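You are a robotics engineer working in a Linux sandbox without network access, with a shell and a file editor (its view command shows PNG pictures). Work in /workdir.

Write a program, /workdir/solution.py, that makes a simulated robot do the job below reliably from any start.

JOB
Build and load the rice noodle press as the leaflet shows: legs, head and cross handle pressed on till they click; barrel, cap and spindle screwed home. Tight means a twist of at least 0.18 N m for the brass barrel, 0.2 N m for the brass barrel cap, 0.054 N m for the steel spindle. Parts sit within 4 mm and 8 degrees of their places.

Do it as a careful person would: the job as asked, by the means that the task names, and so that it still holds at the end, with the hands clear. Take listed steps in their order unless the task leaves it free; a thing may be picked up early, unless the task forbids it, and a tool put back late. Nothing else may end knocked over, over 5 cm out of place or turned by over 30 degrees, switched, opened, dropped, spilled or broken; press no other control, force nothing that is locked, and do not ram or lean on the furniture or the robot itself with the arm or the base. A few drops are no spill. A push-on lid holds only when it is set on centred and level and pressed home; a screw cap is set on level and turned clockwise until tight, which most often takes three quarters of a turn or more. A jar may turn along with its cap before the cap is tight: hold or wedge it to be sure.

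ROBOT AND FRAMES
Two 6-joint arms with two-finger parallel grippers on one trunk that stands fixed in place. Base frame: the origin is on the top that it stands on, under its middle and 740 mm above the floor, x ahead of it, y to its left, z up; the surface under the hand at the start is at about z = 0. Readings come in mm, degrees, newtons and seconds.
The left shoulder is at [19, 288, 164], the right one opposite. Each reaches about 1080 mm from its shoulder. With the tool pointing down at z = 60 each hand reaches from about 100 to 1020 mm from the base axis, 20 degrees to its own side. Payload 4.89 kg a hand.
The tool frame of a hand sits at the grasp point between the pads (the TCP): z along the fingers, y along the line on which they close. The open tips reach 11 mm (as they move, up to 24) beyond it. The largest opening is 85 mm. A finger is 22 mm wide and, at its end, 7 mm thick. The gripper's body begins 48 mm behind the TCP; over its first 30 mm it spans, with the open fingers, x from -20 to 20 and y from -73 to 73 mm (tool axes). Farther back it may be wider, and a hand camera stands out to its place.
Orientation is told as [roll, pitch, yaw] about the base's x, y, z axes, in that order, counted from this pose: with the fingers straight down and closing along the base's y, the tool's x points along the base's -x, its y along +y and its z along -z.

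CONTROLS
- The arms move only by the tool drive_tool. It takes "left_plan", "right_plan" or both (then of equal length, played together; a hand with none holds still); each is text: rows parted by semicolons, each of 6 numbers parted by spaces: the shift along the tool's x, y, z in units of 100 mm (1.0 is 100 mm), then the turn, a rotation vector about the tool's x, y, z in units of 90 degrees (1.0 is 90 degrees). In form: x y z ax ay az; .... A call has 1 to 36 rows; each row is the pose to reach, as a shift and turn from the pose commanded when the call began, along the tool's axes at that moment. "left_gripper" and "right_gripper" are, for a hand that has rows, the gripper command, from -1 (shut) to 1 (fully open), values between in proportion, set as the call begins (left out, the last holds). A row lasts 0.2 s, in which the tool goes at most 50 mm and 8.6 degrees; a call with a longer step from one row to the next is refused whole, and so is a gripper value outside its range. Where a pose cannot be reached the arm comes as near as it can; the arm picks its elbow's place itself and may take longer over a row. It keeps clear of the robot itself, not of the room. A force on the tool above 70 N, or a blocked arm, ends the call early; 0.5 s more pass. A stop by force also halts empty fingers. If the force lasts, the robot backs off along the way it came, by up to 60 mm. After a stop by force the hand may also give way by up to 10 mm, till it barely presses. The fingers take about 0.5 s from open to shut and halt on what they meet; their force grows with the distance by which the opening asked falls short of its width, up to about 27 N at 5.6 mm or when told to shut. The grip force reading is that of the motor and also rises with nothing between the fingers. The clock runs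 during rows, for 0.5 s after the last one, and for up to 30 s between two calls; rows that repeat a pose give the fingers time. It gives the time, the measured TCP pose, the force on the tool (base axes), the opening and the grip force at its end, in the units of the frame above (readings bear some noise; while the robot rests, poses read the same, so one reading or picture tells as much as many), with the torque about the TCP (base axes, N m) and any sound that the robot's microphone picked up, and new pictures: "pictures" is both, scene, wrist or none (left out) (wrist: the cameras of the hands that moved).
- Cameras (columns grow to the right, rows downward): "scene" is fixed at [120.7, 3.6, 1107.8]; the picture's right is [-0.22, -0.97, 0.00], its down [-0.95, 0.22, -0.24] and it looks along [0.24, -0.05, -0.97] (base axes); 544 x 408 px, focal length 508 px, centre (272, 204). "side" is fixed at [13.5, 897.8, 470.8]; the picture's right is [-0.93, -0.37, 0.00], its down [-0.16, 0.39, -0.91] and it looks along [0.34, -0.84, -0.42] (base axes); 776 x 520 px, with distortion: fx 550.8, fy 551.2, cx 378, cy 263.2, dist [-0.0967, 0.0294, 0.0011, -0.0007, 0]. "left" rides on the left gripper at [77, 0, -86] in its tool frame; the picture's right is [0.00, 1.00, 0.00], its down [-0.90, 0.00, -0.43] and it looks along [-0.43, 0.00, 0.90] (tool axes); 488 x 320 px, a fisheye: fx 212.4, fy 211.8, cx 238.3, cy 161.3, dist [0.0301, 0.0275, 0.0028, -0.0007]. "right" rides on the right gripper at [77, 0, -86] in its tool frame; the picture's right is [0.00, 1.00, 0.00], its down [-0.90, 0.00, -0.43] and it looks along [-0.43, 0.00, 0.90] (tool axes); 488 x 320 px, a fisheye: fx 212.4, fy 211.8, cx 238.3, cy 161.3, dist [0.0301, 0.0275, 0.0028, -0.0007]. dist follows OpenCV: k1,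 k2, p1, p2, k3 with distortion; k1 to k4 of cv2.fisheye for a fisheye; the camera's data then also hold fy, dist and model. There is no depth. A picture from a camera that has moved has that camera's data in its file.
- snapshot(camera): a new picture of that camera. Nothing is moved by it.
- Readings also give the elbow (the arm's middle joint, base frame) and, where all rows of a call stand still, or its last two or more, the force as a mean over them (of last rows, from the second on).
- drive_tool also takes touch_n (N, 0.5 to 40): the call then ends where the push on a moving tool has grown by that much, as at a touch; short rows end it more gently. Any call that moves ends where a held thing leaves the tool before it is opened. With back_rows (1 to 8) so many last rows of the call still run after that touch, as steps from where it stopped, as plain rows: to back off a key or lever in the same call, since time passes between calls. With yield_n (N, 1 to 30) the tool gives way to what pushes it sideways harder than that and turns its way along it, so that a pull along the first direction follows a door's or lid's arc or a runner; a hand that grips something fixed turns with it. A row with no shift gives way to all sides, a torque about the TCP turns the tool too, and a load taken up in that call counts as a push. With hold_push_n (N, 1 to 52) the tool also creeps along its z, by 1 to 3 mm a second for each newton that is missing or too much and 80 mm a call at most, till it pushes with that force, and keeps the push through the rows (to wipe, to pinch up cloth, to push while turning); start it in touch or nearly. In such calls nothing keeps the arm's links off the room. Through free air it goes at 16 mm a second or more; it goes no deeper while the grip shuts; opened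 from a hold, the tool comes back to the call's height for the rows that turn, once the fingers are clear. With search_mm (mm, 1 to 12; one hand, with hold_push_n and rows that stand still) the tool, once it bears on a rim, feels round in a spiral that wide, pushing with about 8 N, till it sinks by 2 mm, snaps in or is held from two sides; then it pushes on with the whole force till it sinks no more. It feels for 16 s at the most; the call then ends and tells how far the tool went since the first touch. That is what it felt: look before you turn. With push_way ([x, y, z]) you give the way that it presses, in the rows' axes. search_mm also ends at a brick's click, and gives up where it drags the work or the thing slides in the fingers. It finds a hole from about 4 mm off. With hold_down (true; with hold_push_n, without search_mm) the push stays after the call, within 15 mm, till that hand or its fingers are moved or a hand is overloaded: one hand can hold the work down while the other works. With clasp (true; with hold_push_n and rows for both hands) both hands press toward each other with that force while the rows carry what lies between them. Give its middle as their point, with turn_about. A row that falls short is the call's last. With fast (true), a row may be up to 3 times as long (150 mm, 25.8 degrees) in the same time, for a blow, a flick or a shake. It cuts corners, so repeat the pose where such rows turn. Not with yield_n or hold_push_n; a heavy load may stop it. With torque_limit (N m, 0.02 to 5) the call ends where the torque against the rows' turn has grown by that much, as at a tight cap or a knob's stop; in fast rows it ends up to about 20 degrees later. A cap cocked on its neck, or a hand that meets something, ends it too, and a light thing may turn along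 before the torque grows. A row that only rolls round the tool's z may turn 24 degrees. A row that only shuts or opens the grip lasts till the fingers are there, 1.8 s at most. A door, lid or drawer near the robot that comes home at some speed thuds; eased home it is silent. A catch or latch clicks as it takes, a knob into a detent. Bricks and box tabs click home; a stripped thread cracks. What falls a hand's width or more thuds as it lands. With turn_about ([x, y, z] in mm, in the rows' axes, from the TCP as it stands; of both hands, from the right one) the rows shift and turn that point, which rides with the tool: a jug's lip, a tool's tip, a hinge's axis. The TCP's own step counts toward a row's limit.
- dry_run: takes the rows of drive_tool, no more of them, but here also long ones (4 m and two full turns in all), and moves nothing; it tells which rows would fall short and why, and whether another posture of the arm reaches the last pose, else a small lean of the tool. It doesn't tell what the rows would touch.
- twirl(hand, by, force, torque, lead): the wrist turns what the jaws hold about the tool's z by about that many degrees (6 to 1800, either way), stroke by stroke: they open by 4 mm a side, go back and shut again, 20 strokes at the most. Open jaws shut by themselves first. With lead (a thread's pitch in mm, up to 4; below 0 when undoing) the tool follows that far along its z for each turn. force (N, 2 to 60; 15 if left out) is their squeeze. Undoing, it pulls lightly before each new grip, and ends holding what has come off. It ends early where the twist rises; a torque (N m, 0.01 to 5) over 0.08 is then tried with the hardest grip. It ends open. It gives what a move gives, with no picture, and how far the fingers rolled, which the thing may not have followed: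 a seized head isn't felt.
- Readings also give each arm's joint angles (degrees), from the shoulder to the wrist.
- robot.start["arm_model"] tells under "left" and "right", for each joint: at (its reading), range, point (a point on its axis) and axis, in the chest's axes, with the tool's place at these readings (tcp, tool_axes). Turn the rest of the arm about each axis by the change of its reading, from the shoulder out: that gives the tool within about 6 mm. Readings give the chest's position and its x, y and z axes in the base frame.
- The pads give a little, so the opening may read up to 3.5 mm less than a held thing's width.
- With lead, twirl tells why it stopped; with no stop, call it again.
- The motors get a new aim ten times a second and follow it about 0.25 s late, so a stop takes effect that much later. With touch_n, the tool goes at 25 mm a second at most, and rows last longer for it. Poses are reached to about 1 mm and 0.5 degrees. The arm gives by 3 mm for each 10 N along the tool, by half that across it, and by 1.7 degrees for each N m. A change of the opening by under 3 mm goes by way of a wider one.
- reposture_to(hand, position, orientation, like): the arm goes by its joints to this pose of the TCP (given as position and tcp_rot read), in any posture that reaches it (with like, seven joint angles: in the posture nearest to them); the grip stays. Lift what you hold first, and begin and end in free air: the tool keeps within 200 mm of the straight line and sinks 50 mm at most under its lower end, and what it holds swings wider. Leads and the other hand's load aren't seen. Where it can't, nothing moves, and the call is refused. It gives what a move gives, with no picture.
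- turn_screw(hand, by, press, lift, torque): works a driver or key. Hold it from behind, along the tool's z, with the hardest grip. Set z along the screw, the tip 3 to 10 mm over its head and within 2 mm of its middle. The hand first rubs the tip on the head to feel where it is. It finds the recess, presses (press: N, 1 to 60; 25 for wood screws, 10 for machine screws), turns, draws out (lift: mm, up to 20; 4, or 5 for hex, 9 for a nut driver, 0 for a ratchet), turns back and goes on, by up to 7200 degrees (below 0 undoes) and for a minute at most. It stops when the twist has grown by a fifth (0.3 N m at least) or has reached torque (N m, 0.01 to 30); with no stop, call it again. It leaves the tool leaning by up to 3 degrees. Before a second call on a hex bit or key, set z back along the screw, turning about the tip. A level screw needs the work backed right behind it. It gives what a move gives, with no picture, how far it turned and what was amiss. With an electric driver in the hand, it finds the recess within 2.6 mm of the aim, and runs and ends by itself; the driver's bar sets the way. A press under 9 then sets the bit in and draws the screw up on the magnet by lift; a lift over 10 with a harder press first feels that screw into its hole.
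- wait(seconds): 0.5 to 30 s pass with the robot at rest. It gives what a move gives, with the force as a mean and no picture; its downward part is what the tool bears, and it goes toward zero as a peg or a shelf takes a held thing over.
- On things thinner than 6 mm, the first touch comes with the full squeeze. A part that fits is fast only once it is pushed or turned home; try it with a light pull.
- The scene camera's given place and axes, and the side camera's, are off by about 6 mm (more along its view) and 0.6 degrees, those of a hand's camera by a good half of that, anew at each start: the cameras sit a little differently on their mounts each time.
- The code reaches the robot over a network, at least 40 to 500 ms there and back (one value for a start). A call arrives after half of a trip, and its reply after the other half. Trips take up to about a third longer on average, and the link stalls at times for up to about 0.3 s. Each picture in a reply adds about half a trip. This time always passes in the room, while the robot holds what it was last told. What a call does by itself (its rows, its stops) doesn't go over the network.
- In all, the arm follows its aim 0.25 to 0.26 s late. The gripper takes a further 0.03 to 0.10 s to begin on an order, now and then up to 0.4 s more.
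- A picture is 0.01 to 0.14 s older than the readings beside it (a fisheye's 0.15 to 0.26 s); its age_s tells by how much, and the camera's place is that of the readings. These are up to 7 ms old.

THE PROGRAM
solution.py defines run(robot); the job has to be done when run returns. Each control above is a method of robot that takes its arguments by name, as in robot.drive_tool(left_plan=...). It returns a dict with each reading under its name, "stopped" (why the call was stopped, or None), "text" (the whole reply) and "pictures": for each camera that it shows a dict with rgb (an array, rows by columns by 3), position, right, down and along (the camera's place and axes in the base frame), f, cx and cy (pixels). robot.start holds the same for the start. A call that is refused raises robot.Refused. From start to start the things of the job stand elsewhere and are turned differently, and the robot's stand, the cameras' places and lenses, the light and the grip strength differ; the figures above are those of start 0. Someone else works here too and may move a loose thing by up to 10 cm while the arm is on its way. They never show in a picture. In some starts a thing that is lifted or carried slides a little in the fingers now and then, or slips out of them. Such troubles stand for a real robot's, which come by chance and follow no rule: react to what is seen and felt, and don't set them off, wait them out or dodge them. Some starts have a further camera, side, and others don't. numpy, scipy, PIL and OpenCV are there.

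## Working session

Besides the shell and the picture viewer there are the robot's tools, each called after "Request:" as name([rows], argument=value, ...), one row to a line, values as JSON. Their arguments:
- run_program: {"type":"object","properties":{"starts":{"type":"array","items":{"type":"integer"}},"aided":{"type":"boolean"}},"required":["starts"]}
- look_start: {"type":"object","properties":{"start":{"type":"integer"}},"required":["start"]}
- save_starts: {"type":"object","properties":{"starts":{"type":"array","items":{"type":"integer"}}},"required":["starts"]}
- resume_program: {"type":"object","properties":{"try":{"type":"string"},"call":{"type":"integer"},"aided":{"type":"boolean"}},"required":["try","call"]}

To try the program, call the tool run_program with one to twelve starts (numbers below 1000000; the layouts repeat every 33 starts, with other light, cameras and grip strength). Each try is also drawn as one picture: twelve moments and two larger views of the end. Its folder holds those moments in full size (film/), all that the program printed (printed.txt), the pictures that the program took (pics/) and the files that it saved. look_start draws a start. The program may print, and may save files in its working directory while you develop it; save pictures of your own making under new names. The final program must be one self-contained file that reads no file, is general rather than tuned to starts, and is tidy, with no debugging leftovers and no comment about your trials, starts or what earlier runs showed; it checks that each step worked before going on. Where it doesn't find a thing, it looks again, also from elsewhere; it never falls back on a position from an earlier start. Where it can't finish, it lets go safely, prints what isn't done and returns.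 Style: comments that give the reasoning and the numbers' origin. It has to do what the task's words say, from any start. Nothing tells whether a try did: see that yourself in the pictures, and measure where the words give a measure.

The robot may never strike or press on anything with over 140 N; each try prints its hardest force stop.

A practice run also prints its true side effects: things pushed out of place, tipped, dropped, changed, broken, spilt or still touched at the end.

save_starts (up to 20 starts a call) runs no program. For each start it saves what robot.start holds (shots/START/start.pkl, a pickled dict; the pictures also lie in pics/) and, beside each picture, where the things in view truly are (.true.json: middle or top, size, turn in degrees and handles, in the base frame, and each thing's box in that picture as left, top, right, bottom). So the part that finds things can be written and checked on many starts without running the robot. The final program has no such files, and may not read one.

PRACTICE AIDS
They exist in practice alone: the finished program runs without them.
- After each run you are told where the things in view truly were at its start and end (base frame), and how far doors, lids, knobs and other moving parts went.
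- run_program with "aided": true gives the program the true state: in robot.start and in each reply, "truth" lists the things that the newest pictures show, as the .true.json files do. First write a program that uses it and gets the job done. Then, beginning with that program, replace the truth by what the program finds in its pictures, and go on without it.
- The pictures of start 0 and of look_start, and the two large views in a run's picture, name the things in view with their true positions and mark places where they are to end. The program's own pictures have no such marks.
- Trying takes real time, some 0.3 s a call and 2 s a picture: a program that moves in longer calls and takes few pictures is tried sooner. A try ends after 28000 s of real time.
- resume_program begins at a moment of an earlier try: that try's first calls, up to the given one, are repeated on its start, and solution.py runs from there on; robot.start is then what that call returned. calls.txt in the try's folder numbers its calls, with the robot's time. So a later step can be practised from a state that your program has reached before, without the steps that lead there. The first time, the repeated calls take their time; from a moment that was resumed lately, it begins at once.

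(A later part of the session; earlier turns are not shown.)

```bash
cd /workdir && cat src/s3_vision.py
```

```text
# ---------------------------------------------------------------------------------- seeing

# Colour classes: mean and spread of log(R/G), log(B/G) and log(G), each less the table's value.
COLOURS = {
    "table": ((0.00, -0.01, -0.10), (0.035, 0.035, 0.35)),
    "board": ((0.37, -0.22, 0.00), (0.05, 0.05, 0.35)),
    "green": ((-0.16, -0.02, -0.55), (0.07, 0.05, 0.30)),
    "brass": ((0.42, -0.70, -0.20), (0.14, 0.22, 0.50)),
    "brown": ((0.49, -0.20, -0.55), (0.05, 0.07, 0.35)),
    "pale": ((0.19, 0.04, 0.10), (0.06, 0.07, 0.55)),
    "sheen": ((0.06, 0.01, 0.20), (0.035, 0.035, 0.25)),
    "dark": ((0.15, 0.03, -1.60), (0.08, 0.08, 0.35)),
}
CLASSES = list(COLOURS)
PIXEL = 1 / 212.0  # the angle that a pixel of a hand camera spans
FAINT_EDGE = 0.06  # relative change per pixel; the wood's grain and the noise give half of it
EDGE_NOISE = 1.5  # pixels; well over one edge's scatter, as neighbouring lines err alike


class Camera:
    """What is learnt about a hand camera: the error of its mount and the table's colour in it."""

    def __init__(self):
        self.error = np.eye(4)
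        self.play = np.diag([4, 4, 4, 0.4, 0.4, 0.4])
        self.table = None


class View:
    """One picture of a hand camera, with the robot's own shape as it stood."""

    def __init__(self, picture, camera, spheres):
        self.camera, self.picture = camera, picture
        self.given = shift(picture["position"])
        axes = np.array([picture[name] for name in ("right", "down", "along")], float).T
        self.given[:3, :3] = Rotation.from_matrix(axes).as_matrix()
        self.rgb = np.asarray(picture["rgb"], np.float32) + 6
        self.chances = None
        self.robot_depth = np.full(self.rgb.shape[:2], 9999, np.float32)
        depths = np.linalg.norm(spheres[:, :3] - self.eye, axis=1)
        columns, rows, _ = self.project(spheres[:, :3])
        for k in np.argsort(-depths):
            size = 1.08 * np.arcsin(min(1, spheres[k, 3] / depths[k])) / PIXEL
            cv2.circle(self.robot_depth, (int(columns[k]), int(rows[k])), int(size + 1), depths[k], -1)

    @property
    def pose(self):
        return self.given @ self.camera.error

    @property
    def eye(self):
        return self.pose[:3, 3]

    def project(self, points):
        """Pixel columns and rows, and whether they lie within the lens's image circle."""
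        x, y, z = np.moveaxis(apply(inverse(self.pose), points), -1, 0)
        lens, aside = self.picture, np.hypot(x, y) + 1e-9
        angle = np.minimum(np.arctan2(aside, z), 1.5)
        bent = angle * np.polyval([*lens["dist"][::-1], 1], angle ** 2) / aside
        column, row = lens["cx"] + lens["f"] * bent * x, lens["cy"] + lens["fy"] * bent * y
        height, width = self.rgb.shape[:2]
        inside = (angle < 1.09) & (abs(2 * column - width) < width - 6) \
            & (abs(2 * row - height) < height - 6)
        return column.astype(np.float32), row.astype(np.float32), inside

    def sample(self, image, points):
        column, row, inside = self.project(points)
        shape = (-1, column.shape[-1])
        values = cv2.remap(image, column.reshape(shape), row.reshape(shape), cv2.INTER_LINEAR,
                           borderMode=cv2.BORDER_REPLICATE)
        return values.reshape(column.shape + image.shape[2:]), inside

    def sees(self, points, things=()):
        """Which points lie in the picture, hidden neither by the robot nor by one of the things."""
        column, row, free = self.project(points)
        rays = points - self.eye
        length = np.linalg.norm(rays, axis=-1)
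        free[free] = self.robot_depth[row[free].astype(int), column[free].astype(int)] > length[free]
        for thing in things:
            if free.any():
                free[free] = thing.first_hit(self.eye, rays[free]) > 1 - 1.5 / length[free]
        return free

    def log_colours(self):
        red, green, blue = np.log(cv2.GaussianBlur(self.rgb, (0, 0), 0.7)).transpose(2, 0, 1)
        return np.dstack([red - green, blue - green, green])

    def bench_colours(self):
        x, y = np.meshgrid(np.arange(100, 700, 8.0), np.arange(-520, 460, 8.0))
        points = np.dstack([x, y, 0 * x])
        return self.sample(self.log_colours(), points)[0][self.sees(points)]

    def classes(self):
        """For each pixel, the chance of each colour class, out of 255."""
        if self.chances is None:
            bench, table = self.bench_colours(), self.camera.table.copy()
            same = bench[np.abs(bench - table)[:, :2].max(1) < 0.04]
            if len(same) > 100:
                table[2] = np.median(same[:, 2])
            colours = (self.log_colours() - table).astype(np.float32)
            odds = [(1 + (((colours - mean) / spread) ** 2).sum(-1) / 8) ** -5.5 / np.prod(spread)
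                    for mean, spread in np.array(list(COLOURS.values()), np.float32)]
            self.chances = (255 * np.array(odds) / (np.sum(odds, 0) + 1)).round().astype(np.uint8)
            # Where wood and green blur into each other, a thin pale seam arises.
            pale = self.chances[CLASSES.index("pale")]
            pale[:] = cv2.morphologyEx(pale, cv2.MORPH_OPEN, np.ones((3, 3)))
        return self.chances


def learn_table_colour(views):
    """The table is the largest even patch among the greener half of what lies on the bench."""
    colours = np.vstack([view.bench_colours() for view in views])
    greener = colours[colours[:, 0] < np.percentile(colours[:, 0], 50)][::7]
    alike = np.abs(greener[:, None, :2] - greener[::20, :2]).max(-1) < 0.025
    views[0].camera.table = np.median(greener[alike[:, alike.sum(0).argmax()]], 0)


class Scan:
    """How likely an edge is, on short lines across a thing's outline, out to reach pixels."""

    def __init__(self, thing, view, others, reach):
        scale = np.linalg.norm(thing.centre - view.eye) * PIXEL
        points, out, tangents, border, colours = thing.outline(
            view.eye, max(2.5 * scale, thing.radius / 25))
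        keep = view.sees(points, others)
        self.points, self.out, self.border = points[keep], out[keep], border[keep]
        self.thing, self.view, self.count, self.share = thing, view, keep.sum(), keep.mean()
        if not self.count:
            return
        self.scale = np.linalg.norm(self.points - view.eye, axis=1) * PIXEL
        self.offsets = np.arange(-reach, reach + 0.1, 0.5)
        across = self.scale[:, None] * self.out
        line = self.points[:, None] + across[:, None] * self.offsets[:, None]
        aside = (self.scale[:, None] * tangents[keep])[:, None]
        rgb, inside = view.sample(view.rgb, np.array([line - aside, line, line + aside]))
        rgb = rgb.mean(0)
        change = ndimage.gaussian_filter1d(rgb, 1.0, 1, 1) / ndimage.gaussian_filter1d(rgb, 8, 1)
        light = change.mean(-1)
        # A change of hue counts threefold, as a shadow's edge has none.
        edge = 2 * np.sqrt(light ** 2 + 9 * ((change - light[..., None]) ** 2).sum(-1)) + 1e-6
        crest = (edge / ndimage.maximum_filter1d(edge, 5, 1)) ** 12
        column, row, _ = view.project(line)
        shades = [colours[keep][:, None]]
        if thing.kind == "dough":  # down in the barrel it lies in deep shade
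            shades.append(CLASSES.index("dark"))
        own = sum(ndimage.map_coordinates(view.classes(), np.broadcast_arrays(shade, row, column),
                                          float, order=1, mode="nearest") for shade in shades) / 255
        self.contrast = ndimage.correlate1d(own, np.r_[[0.25] * 4, 0, 0, 0, [-0.25] * 4], 1)
        tint = np.where(self.border[:, None], 0.4 + 0.6 * np.clip(self.contrast, 0, 1), 0.6)
        self.odds = inside.all(0) * crest * tint * edge ** 2 / (edge ** 2 + FAINT_EDGE ** 2)

    def slopes(self, pivot):
        """How many pixels each line's edge moves for a mm of shift or a degree of turn."""
        turning = np.radians(np.cross(self.points - pivot, self.out))
        return np.hstack([self.out, turning]) / self.scale[:, None]

    def evidence(self, blur):
        """The log odds that the edge lies at each offset rather than anywhere on its line."""
        odds = ndimage.gaussian_filter1d(self.odds, 2 * blur, 1) + 0.03
        return np.log(odds / odds.mean(1, keepdims=True)) \
            + 0.5 * self.border[:, None] * self.contrast


def scans_of(thing, views, others, reach):
    near = [other for other in others if other is not thing
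            and np.linalg.norm(other.centre - thing.centre) < other.radius + thing.radius + 80]
    scans = [Scan(thing, view, near, reach) for view in views]
    return [scan for scan in scans if scan.count > 5]


def moved(pose, pivot, step):
    return shift(pivot + step[:3]) @ turn(step[3:]) @ shift(-pivot) @ pose


def rate(thing, views, others=()):
    """Sets the thing's score: the mean evidence along its outline, and its weight: their sum."""
    values = [scan.evidence(0.6)[:, len(scan.offsets) // 2] for scan in scans_of(thing, views, others, 7)]
    values = np.concatenate(values + [np.zeros(10)])
    thing.score, thing.weight = values.mean(), values.sum()
    return thing.score


def slide(thing, views, others, steps, reach=12):
    """Moves the thing by the one of the steps (shift, turn) that the pictures bear out best."""
    total = np.zeros(len(steps))
    for scan in scans_of(thing, views, others, reach):
        evidence = np.pad(scan.evidence(1.0), ((0, 0), (1, 1)))
        places = np.rint(2 * (scan.slopes(thing.centre) @ steps.T + reach) + 1).astype(int)
        total += np.take_along_axis(evidence, np.clip(places, 0, evidence.shape[1] - 1), 1).sum(0)
    thing.pose = moved(thing.pose, thing.centre, steps[total.argmax()])
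    return total.max()


def grid(x=0, y=0, z=0, yaw=0, step=2.0):
    """Steps for slide, out to so many mm and degrees."""
    spans = [np.arange(-(span // step), span // step + 1) * step for span in (x, y, z, 0, 0, yaw)]
    return np.array(list(itertools.product(*spans)))


def adjust(things, views, others=(), cameras=(), blurs=(2.0, 1.0, 0.6)):
    """Least squares on the edges for the things' poses and the cameras' mounts. Each line's edge
    is the mean of its odds under a bell that narrows from round to round. A thing's play, the
    spreads of its six freedoms as columns, says how far it may stray from where it began."""
    bodies = [*things, *cameras]
    begun = [body.error if body in cameras else body.pose for body in bodies]
    for blur in blurs:
        scans = [scan for thing in things
                 for scan in scans_of(thing, views, [*things, *others], 2 + 2.5 * blur)]
        if not scans:
            return
        slopes = np.zeros((sum(scan.count for scan in scans), len(bodies), 6))
        for scan, end in zip(scans, np.cumsum([scan.count for scan in scans])):
            rows, view = slice(end - scan.count, end), scan.view
            slopes[rows, bodies.index(scan.thing)] = scan.slopes(scan.thing.centre)
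            if view.camera in cameras:
                slopes[rows, bodies.index(view.camera)] = \
                    -scan.slopes(view.eye) @ np.kron(np.eye(2), view.pose[:3, :3])
        slopes = slopes.reshape(len(slopes), -1)
        odds, offsets = np.vstack([scan.odds for scan in scans]), scans[0].offsets
        strayed, spread = [], np.zeros((6 * len(bodies),) * 2)
        for k, (body, first) in enumerate(zip(bodies, begun)):
            if body in cameras:
                strayed += [*body.error[:3, 3], *turn_of(body.error)]
            else:
                change = body.pose @ inverse(first)
                strayed += [*body.centre - apply(inverse(change), body.centre), *turn_of(change)]
            spread[6 * k:6 * k + 6, 6 * k:6 * k + 6] = body.play @ body.play.T + 1e-6 * np.eye(6)
        stiffness, step = np.linalg.inv(spread), np.zeros(6 * len(bodies))
        for width in np.geomspace(blur, 0.6 * blur + 0.15, 8):
            near = odds * np.exp(-0.5 * ((offsets - (slopes @ step)[:, None]) / width) ** 2)
            found = near.sum(1) + 1e-9
            weighted = slopes.T * (found / (found + 0.3)) / EDGE_NOISE ** 2
            step = np.linalg.solve(weighted @ slopes + stiffness,
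                                   weighted @ (near @ offsets / found) - stiffness @ strayed)
        for body, part in zip(bodies, step.reshape(-1, 6)):
            if body in cameras:
                body.error = body.error @ shift(part[:3]) @ turn(part[3:])
            else:
                body.pose = moved(body.pose, body.centre, part)


# ---------------------------------------------------------------------------------- finding

class Votes:
    """A grid of points over the bench, and how well the views agree on a colour at each."""

    def __init__(self, views, low, high, step):
        self.views, self.step = views, step
        x, y, self.heights = map(np.arange, low, high, (step, step, 1.5 * step))
        self.points = np.stack(np.meshgrid(self.heights, x, y, indexing="ij"), -1)[..., (1, 2, 0)]
        self.pixels = np.zeros((len(views), *self.points.shape[:3]), np.int32)  # 0 where unseen
        for (k, view), (level, points) in itertools.product(enumerate(views), enumerate(self.points)):
            column, row, _ = view.project(points)
            self.pixels[k, level] = view.sees(points) * (np.rint(row) * view.rgb.shape[1] + np.rint(column))

    def of(self, colour, known=()):
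        """The votes for a colour. Pixels that the known things account for speak neither for nor
        against it, and count for little. The geometric mean carves away what only one line of
        sight supports."""
        rims = [apply(thing.pose @ solid.pose, solid.edges(1e4 * X, 6.0)[0])
                for thing in known for solid in thing.solids if solid.colour == colour]
        total, count = 0.5 * np.log(0.25), 0.5
        for view, pixels in zip(self.views, self.pixels):
            chances = view.classes()[CLASSES.index(colour)] / np.float32(255)
            explained = np.zeros_like(chances)
            for column, row, inside in map(view.project, rims):
                if inside.any():
                    hull = cv2.convexHull(np.c_[column, row].round().astype(np.int32))
                    cv2.polylines(cv2.fillConvexPoly(explained, hull, 1), [hull], True, 1, 4)
            weights = (1 - 0.75 * explained).ravel()
            weights[0] = 0
            logs = np.log(0.15 + np.where(explained, 0.1, chances)).ravel() * weights
            total, count = total + logs[pixels], count + weights[pixels]
        return (np.exp(total / count) - 0.15).astype(np.float32)

    def match(self, thing, votes):
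        """For each place on the bench: the votes inside the thing less those round it."""
        span = self.step * np.arange(-(thing.radius // self.step) - 4, thing.radius // self.step + 5)
        points = np.stack(np.meshgrid(self.heights, span, span, indexing="ij"), -1)[..., (1, 2, 0)]
        points[..., :2] += thing.centre[:2]
        distance = thing.distance(points, 3.7 * self.step)
        inside = distance < 0.6 * self.step
        if thing.kind in ("leg", "spindle"):  # their sides mirror the bench; only the tops are pale
            inside[:-2] &= ~inside[2:]
        around = (distance > 1.7 * self.step) & (distance < 3.7 * self.step)
        around &= inside.any((1, 2), keepdims=True)
        pattern = inside / (inside.sum() + 1e-9) - around / (around.sum() + 1e-9)
        return sum(cv2.filter2D(votes[level], -1, pattern[level], borderType=cv2.BORDER_REPLICATE)
                   for level in np.flatnonzero(pattern.any((1, 2))))

    def seeds(self, kind, poses, allowed, known):
        """Things of that kind in one of the poses, shifted over the bench; best matches first."""
        things = [Thing(kind, pose) for pose in poses]
        votes = self.of(SHAPES[kind][-1 if kind == "handle" else 0].colour, known)
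        matches = np.array([self.match(thing, votes) for thing in things]) * allowed
        for _ in range(10):
            k, i, j = np.unravel_index(matches.argmax(), matches.shape)
            if matches[k, i, j] < 0.04:
                return
            place = self.points[0, i, j]
            yield Thing(kind, shift((place - things[k].centre) * (X + Y)) @ poses[k])
            alike = [angle_between(pose[:3, 2], poses[k][:3, 2]) < 40 for pose in poses]
            near = np.linalg.norm(self.points[0] - place, axis=-1) < 0.8 * things[k].radius
            matches *= 1 - np.outer(alike, near).reshape(matches.shape)


# How far a part leans with one side on a board's edge: 12 mm over most of its foot's width.
LEANS = {"dish": 16, "head": 7, "disc": 18, "barrel": 16, "dough": 25, "piston": 28, "cap": 16}
POST_LEVELS = {"disc": 20, "handle": 19, "leg": 14}
ROLLERS = ("barrel", "dough", "piston", "leg", "spindle")
# A true fit scores 0.5 to 1.4, one on some other thing 0.3 at the most, one on nothing about 0.
FAIR_SCORE, POOR_SCORE, NO_SCORE = 0.4, 0.3, 0.16


def levels_of(kind):
    return (0,) if kind in FIXTURES else {0, 12, POST_LEVELS.get(kind, 0)}


def lowest(thing):
    return thing.surface(4.0)[:, 2].min()


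def resting_poses(kind, fallen=False):
    """The ways a thing can rest on the bench; one that has fallen may lie any way up."""
    if kind in FIXTURES:
        return [turn(yaw * Z) for yaw in ((0,) if kind == "base" else range(-24, 25, 4))]
    yaws = {"head": range(0, 120, 8), "handle": range(0, 180, 12)}.get(kind, (0,))
    turns = [turn(yaw * Z) for yaw in yaws]
    if fallen and kind in ("dish", "head", "cap", "handle", "spindle"):
        turns += [upright @ turn(180 * X) for upright in turns]
    if kind in ROLLERS or kind == "handle" and fallen:
        # The spindle lies on its knob and its tip, 9 degrees off the level.
        turns += [turn(yaw * Z) @ turn((81 if kind == "spindle" else 90) * X)
                  for yaw in range(0, 360 if kind in ("spindle", "handle") else 180, 15)]
    return [shift(0, 0, level - lowest(Thing(kind, pose))) @ pose for pose in turns
            for level in (levels_of(kind) if tilt_of(pose) < 1 else (0, 12))]


def nearest_views(thing, views, count):
    probes = thing.centre + 0.4 * thing.radius * np.array([X, -X, Y, -Y, 0 * Z])
    views = [view for view in views if view.sees(probes).sum() >= 3]
    return sorted(views, key=lambda view: np.linalg.norm(view.eye - thing.centre))[:count]


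def refine(thing, views, others, blurs=(2.0, 1.0, 0.6)):
    """Fits a thing on the bench. One that may stand flat there is fitted so, which is finer."""
    thing.play = FLAT if thing.kind in FIXTURES else LOOSE
    adjust([thing], views, others, blurs=blurs)
    rate(thing, views, others)
    if thing.kind in FIXTURES or tilt_of(thing.pose) > 25:
        return
    for level in sorted(levels_of(thing.kind), key=lambda level: abs(level - thing.pose[2, 3]))[:2]:
        flat = Thing(thing.kind, shift(*thing.centre[:2], level) @ turn(yaw_of(thing.pose) * Z))
        adjust([flat], views, others, blurs=blurs[-2:])
        boards = [other for other in others if "board" in other.kind]
        sunk = level == 0 and any(b.distance(flat.surface(4.0)).min() < -2.5 for b in boards)
        borne = level == 0 or any(b.distance(flat.pose[None, :3, 3])[0] < 6 for b in boards)
        if borne and not sunk and rate(flat, views, others) > 0.8 * thing.score:
            thing.pose, thing.play, thing.score, thing.weight = flat.pose, FLAT, flat.score, flat.weight
            return


def variants(seed):
    """What the colours don't tell apart: the base's turn, a part's lean or which end is which."""
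    steps = [0 * Z]
    if seed.kind == "base":
        steps = [yaw * Z for yaw in range(0, 120, 8)]
    elif seed.kind in LEANS and abs(seed.pose[2, 2]) > 0.9:
        steps += [LEANS[seed.kind] * heading(angle) for angle in range(0, 360, 45)]
    elif seed.kind in ROLLERS and abs(seed.pose[2, 2]) < 0.5:
        steps += [yaw * Z for yaw in (-12, 12) + (180,) * (seed.kind == "spindle")]
    return [Thing(seed.kind, moved(seed.pose, seed.centre, np.r_[0, 0, 0, step])) for step in steps]


def plausible(thing, others):
    """Whether a thing rests on the bench, is in nothing else and is no picture on the leaflet."""
    points = thing.surface(4.0)
    for other in others:
        apart = np.linalg.norm(other.centre - thing.centre) / min(other.radius, thing.radius, 40)
        if (other.distance(points) < -4).mean() > 0.1 or apart < 0.7 and other.kind not in FIXTURES \
                or other.kind == "leaflet" and other.distance(thing.centre[None])[0] < 7:
            return False
    return -4 < points[:, 2].min() < 26


def fit_from(seed, views, others):
    """The best fit near a seed."""
    near, fixture = nearest_views(seed, views, 4), seed.kind in FIXTURES
    steps = grid(10, 10, 0, 4) if fixture else grid(6, 6, 6, 4 * (seed.kind in ("head", "handle")))
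    tries = variants(seed)
    if seed.kind == "dish":  # a leaning bowl's votes are up to 20 mm off its middle
        for thing in tries:
            slide(thing, near[:2], others, grid(18, 18, 6, 0, 3.0), 22)
    tries = sorted(tries, key=lambda thing: -slide(thing, near[:2], others, steps))[:2]
    for thing in tries:
        refine(thing, near, others, (4.0,) * fixture + (2.0, 1.0, 0.6))
        thing.views = list(views)
    return max(tries, key=lambda thing: thing.weight)


def find(kind, votes, others, allowed=True, fallen=False, least=FAIR_SCORE):
    """The thing of that kind that the views bear out best, or None. After a fair fit, only
    other postures at the same place are still tried."""
    best = None
    for seed in votes.seeds(kind, resting_poses(kind, fallen), allowed, others):
        fair = best is not None and best.score > least + 0.1
        if fair and (kind in FIXTURES or np.linalg.norm(seed.centre - best.centre) > 15):
            continue
        thing = fit_from(seed, votes.views, others)
        if thing.score > least and plausible(thing, others) and (not best or thing.weight > best.weight):
            best = thing
    return best


def socket_darkness(handle, views):
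    """For each view that faces the handle's socket: by how much its place is darker than the brass
    all round it."""
    ring = heading(np.arange(0, 360, 30))
    for view in views:
        if handle.pose[:3, 2] @ unit(handle.centre - view.eye) > 0.4:
            light = view.sample(view.log_colours(), apply(handle.pose, [2 * ring, 7.7 * ring]))[0][..., 2]
            yield np.percentile(light[1], 25) - np.median(light[0])


def rib_offsets(barrel, views):
    """For each view that is square on the barrel's side: by how many mm its ribs lie nearer to the
    thread at its top than to that at its foot. That is 0.2 to 0.8, and all that tells the ends."""
    z = np.arange(4, 64, 0.1)

    def edge_near(place, edges):
        near = np.abs(z - place) < 2
        return np.average(z[near], weights=edges[near] - edges[near].min() + 1e-9)

    for view in views:
        x, y, level = apply(inverse(barrel.pose), view.eye)
        arc = 25 * heading(np.degrees(np.arctan2(y, x)) + np.arange(-55, 56))
        points = apply(barrel.pose, arc[:, None] + z[:, None] * Z)
        if abs(level - 34) < 40 and view.sees(points).all():
            light = np.log(view.sample(view.rgb, points)[0][..., :2].mean(-1))
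            edges = np.sqrt(np.abs(ndimage.gaussian_filter1d(light, 3, 1, 1))).mean(0)
            ribs = (edge_near(24.4, edges) + edge_near(43.6, edges)) / 2
            yield 2 * ribs - edge_near(ribs - 23.8, edges) - edge_near(ribs + 23.8, edges)


def table_edges(views):
    """The y of the table's right edge, where its colour ends along most of its depth, and of its
    left edge, which the boards often hide, a little under 1.2 m from there."""
    votes = Votes(views, (130, -860, 0), (450, -400, 1), 5)
    green = np.percentile(votes.of("table")[0], 75, axis=0) > 0.3
    right = votes.points[0, 0, :, 1][ndimage.binary_opening(green, np.ones(4))].min(initial=-520.0)
    return right, right + 1170
```

```bash
cd /workdir && cat src/s4_motion.py
```

```text
# ---------------------------------------------------------------------------------- the room

# The camera mast between the arms, as capsules: foot, plate, pole.
MAST = [((0, 0, 0), (0, 0, 40), 52), ((-85, 0, 100), (52, 0, 100), 32),
        ((0, 0, 105), (-180, 0, 850), 20)]
BACK_WALL, SHELF_FRONT, SHELF_UNDER = 730.0, 400.0, 650.0
LEAFLET_TOP = 265.0
SAFE_HEIGHT = 95.0  # over the tallest loose part: the legs in their holders reach 86


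class Room:
    """What the arms have to keep clear of. Until they are seen, walls and leaflet count as near."""

    def __init__(self):
        self.right_edge, self.left_edge = -520.0, 620.0
        self.things = {}

    def fixed_distance(self, points):
        x, y, z = np.moveaxis(points, -1, 0)
        # A wall stands just behind the table's right edge; on the left lies another's work.
        distance = np.minimum(y - self.right_edge + 10, BACK_WALL - x)
        distance = np.minimum(distance, np.maximum(self.left_edge + 70 - y,
                                                   z - np.where(x > 440, LEAFLET_TOP, 130)))
        distance = np.minimum(distance, np.maximum(SHELF_FRONT - x, SHELF_UNDER - z))
        for start, end, radius in MAST:
            mast = capsule_distance(points, np.array(start, float), np.array(end, float), radius)
            distance = np.minimum(distance, mast - 8)
        leaflet = self.things.get("leaflet")
        pose, half_width = (leaflet.pose, 210) if leaflet else (shift(460, 0, 0), 400)
        x, y, z = np.moveaxis(apply(inverse(pose), points), -1, 0)
        slope = np.radians(LEAFLET_SLOPE)
        easel = np.maximum(np.maximum(z * np.cos(slope) - x * np.sin(slope), z - LEAFLET_TOP),
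                           np.abs(y) - half_width)
        return np.minimum(distance, easel + 8)

    def thing_distance(self, points, radii, skip=()):
        """How far each row of spheres stays from the table and the things on it."""
        distance = points[..., 2] - radii
        for name, thing in self.things.items():
            near = np.linalg.norm(points - thing.centre, axis=-1) < thing.radius + radii + 40
            if name not in skip and name != "leaflet" and near.any():
                sizes = np.broadcast_to(radii, near.shape)[near]
                distance[near] = np.minimum(distance[near],
                                            thing.distance(points[near], sizes + 30) - sizes)
        return distance.min(1)


# ---------------------------------------------------------------------------------- moving

ROW_MM, ROW_DEGREES, ROWS = 45.0, 8.0, 36  # just under what one row and one call may hold
CAMERA_PLACE = np.array([77.0, 0.0, -86.0])  # in the tool frame
SIGHT = np.array([-0.36, 0.0, 0.933])  # a line of sight well clear of the fingers
# The controller halts the hand some way off the robot; by dry_run, these margins to the foot,
# column, shoulder, upper arm and forearm, and to the other arm, keep out of that zone.
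OWN_MARGINS, OTHER_MARGIN = {0: 28, 1: 37, 2: 27, 3: 35, 5: 15}, 37
PARK = solve_arm("right", tool_pose([290, -400, 540]))  # high, and short of the shelf


class Arm:
    """One arm: its readings, its commanded pose and moves that keep clear of the room."""

    def __init__(self, robot, side, room, readings):
        self.robot, self.side, self.room, self.readings = robot, side, room, readings
        self.other = None
        self.camera = Camera()
        self.aim = self.pose
        self.load = None  # the name of the part in the fingers
        self.hold, self.width = np.eye(4), 0.0  # its pose in the tool frame, and between the pads
        self.random = np.random.default_rng(0)

    def read(self, name):
        return self.readings[f"{self.side}_{name}"]

    @property
    def pose(self):
        return tool_pose(self.read("position"), *self.read("tcp_rot"))

    @property
    def joints(self):
        return np.delete(self.read("joint angles"), 2)  # the third reading is no joint

    @property
    def opening(self):
        return float(np.clip(self.read("grip_width"), 0, FULL_OPEN))

    @property
    def parked(self):
        return np.abs(self.joints - PARK)[:5].max() < 3

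    @property
    def downward(self):
        return [round(float(v), 4) for v in -self.aim[2, :3]]

    def twist(self, worth):
        """The torque that holds back a clockwise turn. One reading is off by 0.03 N m, so one that
        is worth knowing is taken three times."""
        twists = [self.read("torque")[2]]
        while len(twists) < 3 and np.mean(twists) > max(worth, 0.06):
            twists.append(self.call("wait", seconds=0.5)[f"{self.side}_torque"][2])
        return np.mean(twists)

    def call(self, control, **arguments):
        """Calls a control and keeps its readings. Joints snap as they take and pop as they give,
        so the sounds tell how many of them hold: "clicked"."""
        try:
            reply = getattr(self.robot, control)(**arguments)
        except self.robot.Refused as refusal:
            raise Blocked(f"a call is refused ({refusal})") from refusal
        self.readings.update(reply)
        heard = " ".join(line for line in reply["text"].splitlines() if line.startswith("heard"))
        for sound in re.findall("snap|pop", heard):
            self.readings["clicked"] = max(0, self.readings["clicked"] + (1 if sound == "snap" else -1))
        if self.load:
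            self.room.things[self.load].pose = self.pose @ self.hold
        return reply

    def look(self):
        picture = self.call("snapshot", camera=self.side)["pictures"][self.side]
        spheres = []
        for arm in (self, self.other):
            hand = hand_spheres(arm.opening) + (0, 0, 0, 1.5)
            hand = hand[hand[:, 0] < 50] if arm is self else hand
            centres, radii = link_spheres(chain(arm.side, arm.joints)[1][:6 if arm is self else 9])
            spheres += [np.c_[apply(arm.pose, hand[:, :3]), hand[:, 3]], np.c_[centres[0], radii]]
        return View(picture, self.camera, np.vstack(spheres))

    def look_from(self, pose):
        """A view from the pose, or from as near to it as the arm gets."""
        with contextlib.suppress(Blocked):
            self.travel(pose, None if self.load else FULL_OPEN)
        return self.look()

    def clearance(self, joints, opening=None, skip=(), planning=False):
        """For each row of joints: the slack left over the margins to robot and room, the
        distance to the things, and the height. Plans count on the other arm being parked."""
        tool, links = chain(self.side, joints)
        hand = hand_spheres(self.opening if opening is None else opening)
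        if self.load and not planning:
            load = Thing(self.room.things[self.load].kind, self.hold).surface(14.0)
            hand = np.vstack([hand, np.c_[load, np.ones(len(load))]])
        centres, radii = link_spheres(links[2:])
        carried = np.einsum("nij,kj->nki", tool[:, :3, :3], hand[:, :3]) + tool[:, None, :3, 3]
        centres, radii = np.concatenate([centres, carried], 1), np.r_[radii, hand[:, 3]]
        slack = (self.room.fixed_distance(centres) - radii).min(1) - 12
        for link, margin in OWN_MARGINS.items():
            start, end, radius = links[link]
            count = len(hand) + 5 * (link < 5)  # with the last wrist housing, which ends the links
            apart = capsule_distance(centres[:, -count:], start[:, None], end[:, None], radius)
            slack = np.minimum(slack, (apart - radii[-count:]).min(1) - margin)
        tool, others = chain(self.other.side, PARK if planning else self.other.joints)
        others = [(a[0], b[0], r) for a, b, r in others]
        others.append((apply(tool[0], (0, 0, -80)), apply(tool[0], (0, 0, -30)), 95))
        for start, end, radius in others:
            apart = capsule_distance(centres, start, end, radius) - radii
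            slack = np.minimum(slack, apart.min(1) - OTHER_MARGIN)
        # The larger a sphere, the rougher it stands for the real shape.
        things = self.room.thing_distance(centres, 1.15 * radii - 0.5, (self.load, *skip))
        return slack, things, (centres[..., 2] - radii).min(1)

    def route(self, goal, opening):
        """Joint angles along a free way to the goal: the shortest through a net of random poses,
        whose links are checked only as they are needed."""
        start = self.joints
        slack, things, height = self.clearance(np.array([start, goal]), opening)
        least = (min(0, slack.min()) - 1, min(25, 0.8 * things.min() - 1),
                 min(SAFE_HEIGHT, height.min() - 2))

        def between(a, b, step):
            return np.linspace(a, b, int(np.abs(b - a).max() / step) + 2)

        def clear(rows):
            return np.all([v >= b for v, b in zip(self.clearance(rows, opening), least)], 0)

        def free(a, b):
            return all(clear(between(a, b, step)).all() for step in (12, 2))

        if free(start, goal):
            return between(start, goal, 0.5)
        ends = chain(self.side, np.array([start, goal]))[0]
        vias = [solve_arm(self.side, shift(0, 0, up) @ end @ shift(0, 0, -back))
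                for end in ends for up, back in ((40, 0), (100, 0), (0, 50), (50, 50), (-150, 0))]
        for k in range(300):
            place = blend(*ends, self.random.uniform())[:3, 3] + 50 * Z
            place = place if k % 2 else (300, place[1], 260)  # the middle of the free room
            vias.append(solve_arm(self.side, tool_pose(place + self.random.normal(0, 70, 3),
                                                       *self.random.normal(0, 14, 2))))
            if vias[-1] is not None:
                vias[-1][5] = start[5] + (goal[5] - start[5]) * self.random.uniform()
        vias = np.array([start] + [via for via in vias if via is not None])
        nodes = np.vstack([start, goal, vias[1:][clear(vias)[1:]][:90]])
        # Long links are seldom free, so they count for more; each corner costs a little too.
        lengths = np.linalg.norm((nodes[:, None] - nodes) * (1, 1, 1, 0.6, 0.6, 0.3), axis=-1)
        lengths, checked = lengths + lengths ** 2 / 200 + 6, set()
        for _ in range(500):
            before = csgraph.dijkstra(lengths, indices=1, return_predecessors=True)[1]
            if before[0] < 0:
                break
            way = [0]
            while way[-1] != 1:
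                way.append(before[way[-1]])
            for a, b in zip(way, way[1:]):
                if (a, b) not in checked and not free(nodes[a], nodes[b]):
                    lengths[a, b] = lengths[b, a] = np.inf
                    break
                checked.add((a, b))
            else:
                return np.vstack([between(nodes[a], nodes[b], 0.5) for a, b in zip(way, way[1:])])
        raise Blocked(f"the {self.side} arm finds no free way")

    def drive(self, poses, opening=None, **options):
        """One call of drive_tool through the poses; keeps track of the commanded pose."""
        steps = [inverse(self.aim) @ pose for pose in poses]
        rows = [np.r_[step[:3, 3] / 100, turn_of(step) / 90] for step in steps]
        options[f"{self.side}_plan"] = "; ".join(" ".join(f"{v:.5f}" for v in r) for r in rows)
        if opening is not None:
            options[f"{self.side}_gripper"] = float(np.clip(opening / FULL_OPEN * 2 - 1, -1, 1))
        reply = self.call("drive_tool", **options)
        astray = gap(self.pose, poses[-1]) > 7 + 0.3 * np.linalg.norm(self.read("contact_force")) \
            or turn_between(self.pose, poses[-1]) > 3 \
            or "out of reach" in reply["text"]
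        reply["arrived"] = not (reply["stopped"] or astray)
        self.aim = poses[-1] if reply["arrived"] and "hold_push_n" not in options else self.pose
        if "left the tool" in reply["text"] and self.load:
            raise Slipped(f"the {self.load} has slipped out of the fingers")
        return reply

    def play(self, path, speed=1.0, pace=1.0, rest=1, opening=None, **options):
        """Drives along a path of poses, easing in and out; pace slows its single steps."""
        steps = [max(gap(a, b) / ROW_MM, turn_between(a, b) / ROW_DEGREES)
                 for a, b in zip(path, path[1:])]
        done = np.r_[0, np.cumsum(np.divide(steps, pace))] + 1e-9 * np.arange(len(path))
        count = 1
        while True:
            k = np.arange(count)
            sizes = speed * np.minimum(1, np.minimum((k + 1) / 3, (count - k) / 4))
            if sizes.sum() >= done[-1]:
                break
            count += 1
        marks = np.interp(np.cumsum(sizes) / sizes.sum() * done[-1], done, np.arange(len(path)))
        lows = np.minimum(marks.astype(int), len(path) - 2)
        poses = [blend(path[low], path[low + 1], mark - low) for low, mark in zip(lows, marks)]
        poses += poses[-1:] * rest
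        while True:
            count = 1  # a call's rows are rotation vectors, so it turns by less than half a turn
            while count < min(ROWS, len(poses)) and turn_between(self.aim, poses[count]) < 170:
                count += 1
            reply = self.drive(poses[:count], opening, **options)
            poses, opening = poses[count:], None
            if not poses or not reply["arrived"]:
                return reply

    def line(self, goal, speed=1.0, **options):
        return self.play([self.aim, goal], speed, **options)

    def roll(self, angle, sink=0.0):
        """Turns the tool about its own z while it goes along it; such rows may turn 24 degrees."""
        calls = int(abs(angle) / 178) + 1
        for _ in range(calls):
            shares = np.linspace(0, 1 / calls, int(abs(angle) / calls / 22) + 2)[1:]
            reply = self.drive([self.aim @ shift(share * sink * Z) @ turn(share * angle * Z)
                                for share in shares])
        return reply

    def go_to(self, joints, opening=None):
        """Goes to these joint angles through free air; slowly near things, as it cuts corners."""
        widest = self.opening if opening is None else max(opening, self.opening)
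        for _ in range(3):
            way = self.route(joints, widest)
            way = way[min(2, len(way) - 1):]
            room = np.repeat(self.clearance(way[::4], widest)[1], 4)[:len(way)]
            pace = np.clip(ndimage.minimum_filter1d(room, 25) / 30, 0.25, 1)
            if self.play([self.aim, *chain(self.side, way)[0]], 1, pace, 2, opening)["arrived"]:
                return
        raise Blocked(f"the {self.side} arm is stopped on its way")

    def travel(self, goal, opening=None):
        """Goes to a pose through free air, once the other arm is parked."""
        joints = solve_arm(self.side, goal)
        if joints is None:
            raise Blocked(f"a pose is out of the {self.side} arm's reach")
        self.other.park()
        self.go_to(joints, opening)

    def park(self):
        if not self.parked:
            self.go_to(PARK)

    def settle(self, goal, within=0.6):
        """The joints stick by a few mm after a move; small nudges take that out. The height
        matters half as much as the rest."""
        for _ in range(3):
            miss = inverse(self.pose) @ goal
            off = np.linalg.norm((goal - self.pose)[:3, 3] * (1, 1, 0.5))
            if off < within and np.linalg.norm(turn_of(miss)) < 0.6:
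                break
            nudge = blend(np.eye(4), miss, 0.7)
            if np.linalg.norm(turn_of(miss)) < 0.45:
                nudge[:3, :3] = np.eye(3)
            self.line(self.aim @ nudge, 0.1, rest=0)

    def set_opening(self, opening):
        return self.drive([self.aim], opening)

    def back_off(self, distance=70.0):
        """Draws the hand back along its fingers, as far as that is free."""
        for share in (1, 0.7, 0.4):
            goal = self.aim @ shift(0, 0, -share * distance)
            joints = solve_arm(self.side, goal)
            if joints is not None and self.clearance(joints)[0][0] > -3:
                return self.line(goal, 0.4, rest=2)
        return self.line(shift(0, 0, 0.6 * distance) @ self.aim, 0.4, rest=2)

    def viewpoint(self, target, seen_from, distance, along):
        """The cost and the tool pose of a look at the target: along a given line, or else from a
        direction well apart from those in seen_from."""
        choices = []
        for yaw, pitch in itertools.product(range(0, 360, 20), (0, 15, 30, 45, -15, -30)):
            pose = tool_pose(np.zeros(3), 0, pitch, yaw)
            sight = pose[:3, :3] @ SIGHT
            pose[:3, 3] = target - distance * sight - pose[:3, :3] @ CAMERA_PLACE
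            pose[:3, 3] -= sight * max(0, (SAFE_HEIGHT + 30 - pose[2, 3]) / -sight[2])
            joints = solve_arm(self.side, pose)
            if joints is not None:
                apart = min((angle_between(sight, old) for old in seen_from), default=45)
                cost = 12 * angle_between(sight, along) if along is not None \
                    else 8 * max(0, 36 - apart) + 4 * max(0, angle_between(sight, -Z) - 35)
                choices.append((cost + np.abs(joints - self.joints).max() + abs(pitch), pose, joints))
        choices.sort(key=lambda choice: choice[0])
        for cost, pose, joints in choices:
            slack, things, _ = self.clearance(joints, FULL_OPEN, planning=True)
            sight = np.linspace(apply(pose, CAMERA_PLACE), target, 20)[:-3]
            links = chain(self.side, joints)[1][:4] + chain(self.other.side, PARK)[1]
            hidden = any(capsule_distance(sight, a[0], b[0], r).min() < 10 for a, b, r in links)
            if slack[0] > 8 and things[0] > 25 and not hidden \
                    and self.room.fixed_distance(sight).min() > 0 \
                    and self.room.thing_distance(sight[None], np.zeros(1))[0] > 0:
                return cost + 60 * (not self.other.parked), pose
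        return np.inf, None
```

```bash
cd /workdir && cat src/s5_planning.py
```

```text
# ---------------------------------------------------------------------------------- planning

# width: between the pads. holds: heights on the part for the grip's middle, each with how far the
# tips reach past it. seat: the foot's height in the finished press; rim: where it first could
# touch its mate. symmetry: the turns that leave it in its place (15 stands for any).
Part = namedtuple("Part", "width holds seat rim mate symmetry")
BAR_HOLDS, BAR_WIDTH = ((30, 4), (-30, 4)), 13.2  # along the handle's bar, should it lie on its side
PARTS = {
    "leg": Part(17.0, ((50, 14), (42, 6), (42, 3)), 11.0, 21.0, "base", 15),
    "dish": Part(0.0, ((14, 5), (15.5, 4)), 10.0, 13.0, "base", 15),
    "head": Part(60.4, ((17, 6),), 73.0, 80.0, "base", 120),
    "disc": Part(50.0, ((4, 2.7),), 80.0, 96.0, "head", 15),
    "barrel": Part(50.3, ((54, 10), (42, 8), (34, 4), (26, 8)), 86.0, 96.0, "head", 15),
    "dough": Part(36.4, ((26, 5), (21, 4), (17, 3)), 86.0, 154.0, "barrel", 15),
    "piston": Part(40.4, ((20, 6), (17, 4), (13, 3)), 120.0, 154.0, "barrel", 15),
    "cap": Part(59.8, ((8, 5), (9.5, 3.5), (11.3, 2.5)), 145.5, 154.0, "barrel", 15),
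    "spindle": Part(22.8, ((47, 6), (47, 3.5)), 147.0, 167.5, "cap", 15),
    "handle": Part(22.0, ((9, 6), *BAR_HOLDS), 201.0, 211.0, "spindle", 60),
}
# pitch in mm; turns from where it begins to where it is home; tight: the job's figure in N m;
# squeeze: by how many mm the fingers are told to shut past the part. At 4.8 N for each mm they
# slip at about twice the job's figure, which spares the thread.
Thread = namedtuple("Thread", "pitch turns tight squeeze")
THREADS = {"barrel": Thread(2.0, 3, 0.18, 4.5), "cap": Thread(2.0, 3, 0.2, 8.0),
           "spindle": Thread(5.0, 4, 0.054, 3.7)}
REVERSIBLE = ("disc", "dough", "piston")  # alike at both ends
CLICKERS = ("leg", "head", "handle")
SUNK = ("disc", "dough", "piston")  # their seats lie deeper in the press than the fingers can go
DISH_WALL = 34.0  # its slope from the upright; it is too wide for the hand and is pinched there
GAPE, HOVER, SHOVE, FIRST_STROKE = 16.0, 70.0, 45.0, 72.0

Grasp = namedtuple("Grasp", "hold azimuth tilt flip")
Plan = namedtuple("Plan", "arm grasp place cost")


def grasp_pose(kind, grasp):
    """The tool's pose in the part's frame: closing square to the axis, tilted about that line."""
    height, bite = grasp.hold
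    frame = turn(grasp.azimuth * Z) @ shift(0, 0, height)
    if grasp.hold in BAR_HOLDS:
        frame = shift(0, 0, 9) @ turn(90 * Y) @ frame
    if kind == "dish":
        frame = frame @ shift(0, 33.5 + height * np.tan(np.radians(DISH_WALL)), 0) @ turn(-DISH_WALL * X)
    return frame @ turn(grasp.tilt * Y) @ DOWN @ turn(grasp.flip * Z) \
        @ shift(0, 0, bite - tip_reach(PARTS[kind].width))


def let_go_height(kind, tool):
    """How high the part's foot is when it is let go in the press; tool is in the part's frame."""
    part = PARTS[kind]
    if kind in SUNK:
        hand = hand_spheres(part.width)
        hand = hand[hand[:, 0] > -40]  # the box may hang lower than the rim, far outside it
        return part.rim + 1 - (apply(tool, hand[:, :3])[:, 2] - hand[:, 3]).min()
    return part.seat + (THREADS[kind].pitch * THREADS[kind].turns if kind in THREADS else 0)


def ways_cost(arm, ways, opening, skip=(), margin=2.0):
    """A cost for each list of tool poses: infinite if one is out of reach or touches something,
    and growing as the hand comes near things, the room or the joints' ends."""
    costs, solved = np.full(len(ways), np.inf), {}
    for k, way in enumerate(ways):
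        rows = list(itertools.takewhile(lambda row: row is not None,
                                        (solve_arm(arm.side, pose) for pose in way)))
        if len(rows) == len(way) and np.abs(np.diff(rows, axis=0)).max(initial=0) < 60:
            solved[k] = rows
    if solved:
        rows = np.array(list(solved.values()))
        slack, things, _ = (value.reshape(rows.shape[:2]).min(1) for value in arm.clearance(
            rows.reshape(-1, 6), opening, skip, planning=True))
        ends = np.minimum(rows - JOINT_LOW, JOINT_HIGH - rows).min((1, 2))
        cost = 4 * np.maximum(0, margin + 5 - things) + np.maximum(0, 12 - slack) \
            + 2 * np.maximum(0, 8 - ends) + 0.02 * np.abs(rows[:, 0, 5])
        costs[list(solved)] = np.where((slack > 1) & (things > margin), cost, np.inf)
    return costs


def pick_costs(arm, name, tools):
    """Coming down open round the part, shutting, and lifting it."""
    width = PARTS[arm.room.things[name].kind].width
    costs = ways_cost(arm, [[tool @ shift(0, 0, -back) for back in (0, 15, 35, HOVER)]
                            for tool in tools], width + GAPE)
    if name == "head":  # the fingers must not meet a spoke as they shut
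        costs[np.isinf(ways_cost(arm, [[tool] for tool in tools], width + 6))] = np.inf
    free = np.flatnonzero(np.isfinite(costs))
    lifts = [[shift(0, 0, up) @ tools[k] for up in (0, 40, 90)] for k in free]
    costs[free] = np.maximum(costs[free], ways_cost(arm, lifts, width, (name,), 1.5))
    return costs


def place_costs(arm, name, places, tool, in_press):
    """Coming down on the places with the part, opening and backing off."""
    kind, ways = arm.room.things[name].kind, []
    for place in places:
        down = shift(0, 0, let_go_height(kind, tool) - PARTS[kind].seat if in_press else 0) @ place
        above = 50 + (PARTS[kind].rim - down[2, 3] if in_press else 0)
        ways.append([shift(0, 0, max(above, 45)) @ down @ tool, down @ tool])
        if in_press and kind == "spindle":  # only its thread holds it up, so it is started at once
            ways[-1] += [down @ turn(-share * FIRST_STROKE * Z) @ tool for share in (0.5, 1)]
        ways[-1].append(ways[-1][-1] @ shift(0, 0, -45))
    return ways_cost(arm, ways, PARTS[kind].width + 10, (name,), -1 if kind in SUNK else 0.5)


def plan_move(arms, name, places, in_press, shunned=()):
    """The cheapest arm and grasp that take the part from where it is to one of the places."""
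    thing = arms[0].room.things[name]
    kind, part, best, known = thing.kind, PARTS[thing.kind], Plan(None, None, None, np.inf), {}
    options = []
    for arm, hold, tilt, flip in itertools.product(
            arms, part.holds, range(-135, 136, 15), (0, 180) if kind == "dish" else (0,)):
        reach = np.linalg.norm(thing.centre - SHOULDER * MIRROR[arm.side])
        cost = 60 + abs(abs(tilt) - 90) if hold in BAR_HOLDS else abs(tilt) + 8 * part.holds.index(hold)
        cost += max(0, reach - 450) / 15
        options.append((cost + 40 * shunned.count((arm.side, tilt)), arm, hold, tilt, flip))
    for cost, arm, hold, tilt, flip in sorted(options, key=lambda option: option[0]):
        if cost >= best.cost:
            break
        grasps = [Grasp(hold, azimuth, tilt, flip)
                  for azimuth in range(0, 360, 180 if kind == "handle" and hold not in BAR_HOLDS else 15)]
        if in_press and (abs(tilt) > 90 or kind in SUNK and part.rim + (4 if kind == "disc" else -4)
                         < let_go_height(kind, grasp_pose(kind, grasps[0]))):
            continue
        tools = [thing.pose @ grasp_pose(kind, grasp) for grasp in grasps]
        picks = cost + pick_costs(arm, name, tools)
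        picks += [0.2 * angle_between(tool[:3, 2], -Z) for tool in tools]
        for k in np.argsort(picks):
            if picks[k] >= best.cost:
                break
            tool = grasp_pose(kind, grasps[k])
            keys = [(arm.side, hold, *np.rint(4 * (place @ tool)[:3].ravel())) for place in places]
            new = [j for j, key in enumerate(keys) if key not in known]
            known.update(zip([keys[j] for j in new],
                             place_costs(arm, name, [places[j] for j in new], tool, in_press)))
            totals = [picks[k] + known[key] + 0.02 * turn_between(tools[k], place @ tool)
                      for key, place in zip(keys, places)]
            if min(totals) < best.cost:
                best = Plan(arm, grasps[k], places[np.argmin(totals)], min(totals))
    return best


def handy_spot(thing):
    """The nearest point of the line along which both hands can lean any way."""
    return np.array([360, np.clip(thing.centre[1], -220, 220), 0])


def free_spots(room, name):
    """Level places on the table or a board with room for the part and the hand, handiest first."""
    thing = room.things[name]
    spots = np.array(list(itertools.product(range(240, 500, 20), range(-400, 401, 20), (0.0, 12.0))))
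    ring = np.vstack([0 * Z, heading(np.arange(0, 360, 30))])
    size = np.hypot(*thing.high[:2]) * 0.8 if tilt_of(thing.pose) < 45 else thing.radius
    under = (spots[:, None] + (size + 8) * ring).reshape(-1, 1, 3)
    level = np.abs(room.thing_distance(under + 6 * Z, np.zeros(1), (name,)) - 6) < 1
    around = spots[:, None] + np.vstack([(size + 32) * ring, size / 2 * ring])
    roomy = (room.thing_distance(around + 22 * Z, np.zeros(1), (name,)) > 9) \
        & (room.fixed_distance(around + 22 * Z).min(1) > 30)
    spots = spots[level.reshape(len(spots), -1).all(1) & roomy]
    return spots[np.argsort(np.linalg.norm(spots - handy_spot(thing), axis=1))]


def handier_places(room, name):
    """Lists of poses for a part on free spots, the best first: upright; for one that lay on its
    top, leaning so that it falls on its foot or its side as it is let go; and as it is now."""
    thing = room.things[name]
    postures = [([np.eye(4)], 0), ([thing.pose], 0)]  # each with the room left for a finger under it
    if tilt_of(thing.pose) > 120:
        postures[1:1] = [([turn(55 * Y) @ turn(spin * Z) for spin in range(0, 360, 60)], 0),
                         ([turn(100 * X), turn(-100 * X)], 50)]
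    for (poses, lift), spot in itertools.product(postures, free_spots(room, name)[:12:4]):
        parts = [Thing(thing.kind, pose) for pose in poses]
        rests = [shift(-part.centre * (X + Y) + (lift - lowest(part)) * Z) @ part.pose for part in parts]
        yield [shift(spot) @ turn(yaw * Z) @ rest for rest in rests
               for yaw in range(0, 360, 15 if len(poses) == 1 else 30)]


def pointing_poses(point, lean):
    """Tool poses that have the shut finger tips at a point and lean by so much, any way."""
    return [shift(point) @ turn(lean * heading(way)) @ turn(yaw * Z) @ DOWN @ shift(0, 0, -tip_reach(0))
            for way in range(0, 360, 30 if lean else 360) for yaw in range(0, 360, 30)]


def plan_shove(arms, name):
    """An arm and the tool's poses before and after its shut fingers have pushed a part to where
    there is more room round it."""
    room = arms[0].room
    thing, aims = room.things[name], []
    rims, floor = thing.surface(4.0), lowest(thing)
    rings = np.vstack([size * (thing.radius + 10) * heading(np.arange(0, 360, 30)) for size in (0.7, 1, 1.3)])
    for way in heading(np.arange(0, 360, 20)):
        track = rims + np.arange(15, SHOVE + 1, 15)[:, None, None] * way + 4 * Z
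        centre = thing.centre * (X + Y) + SHOVE * way
        if room.thing_distance(track, np.zeros(1), (name,)).min() > 1 \
                and room.fixed_distance(track[-1]).min() > 10 \
                and foot_distance(centre) > min(foot_distance(thing.centre), 250):
            around = centre + (floor + 6) * Z + rings
            roomy = (room.thing_distance(around[:, None], np.zeros(1), (name,)) > 5).mean()
            aims.append((np.linalg.norm(centre - handy_spot(thing)) - 500 * roomy, way))
    for _, way in sorted(aims, key=lambda aim: aim[0]):
        behind = thing.centre * (X + Y) + way * (((rims - thing.centre) @ way).min() - 15)
        for lean, up, arm in itertools.product((0, 20, 40), (4, 9, 14), arms):
            starts = pointing_poses(behind + (floor + up) * Z, lean)
            ends = [shift((SHOVE + 8) * way) @ start for start in starts]
            costs = ways_cost(arm, [[start, start @ shift(0, 0, -HOVER)] for start in starts], 0) \
                + ways_cost(arm, [[start, end, end @ shift(0, 0, -50)]
                                  for start, end in zip(starts, ends)], 0, (name,), 1.5)
            if np.isfinite(costs).any() and floor + up < rims[:, 2].max() - 1:
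                return arm, starts[costs.argmin()], ends[costs.argmin()]
    raise Trouble(f"the {name} can't be got at where it is")
```

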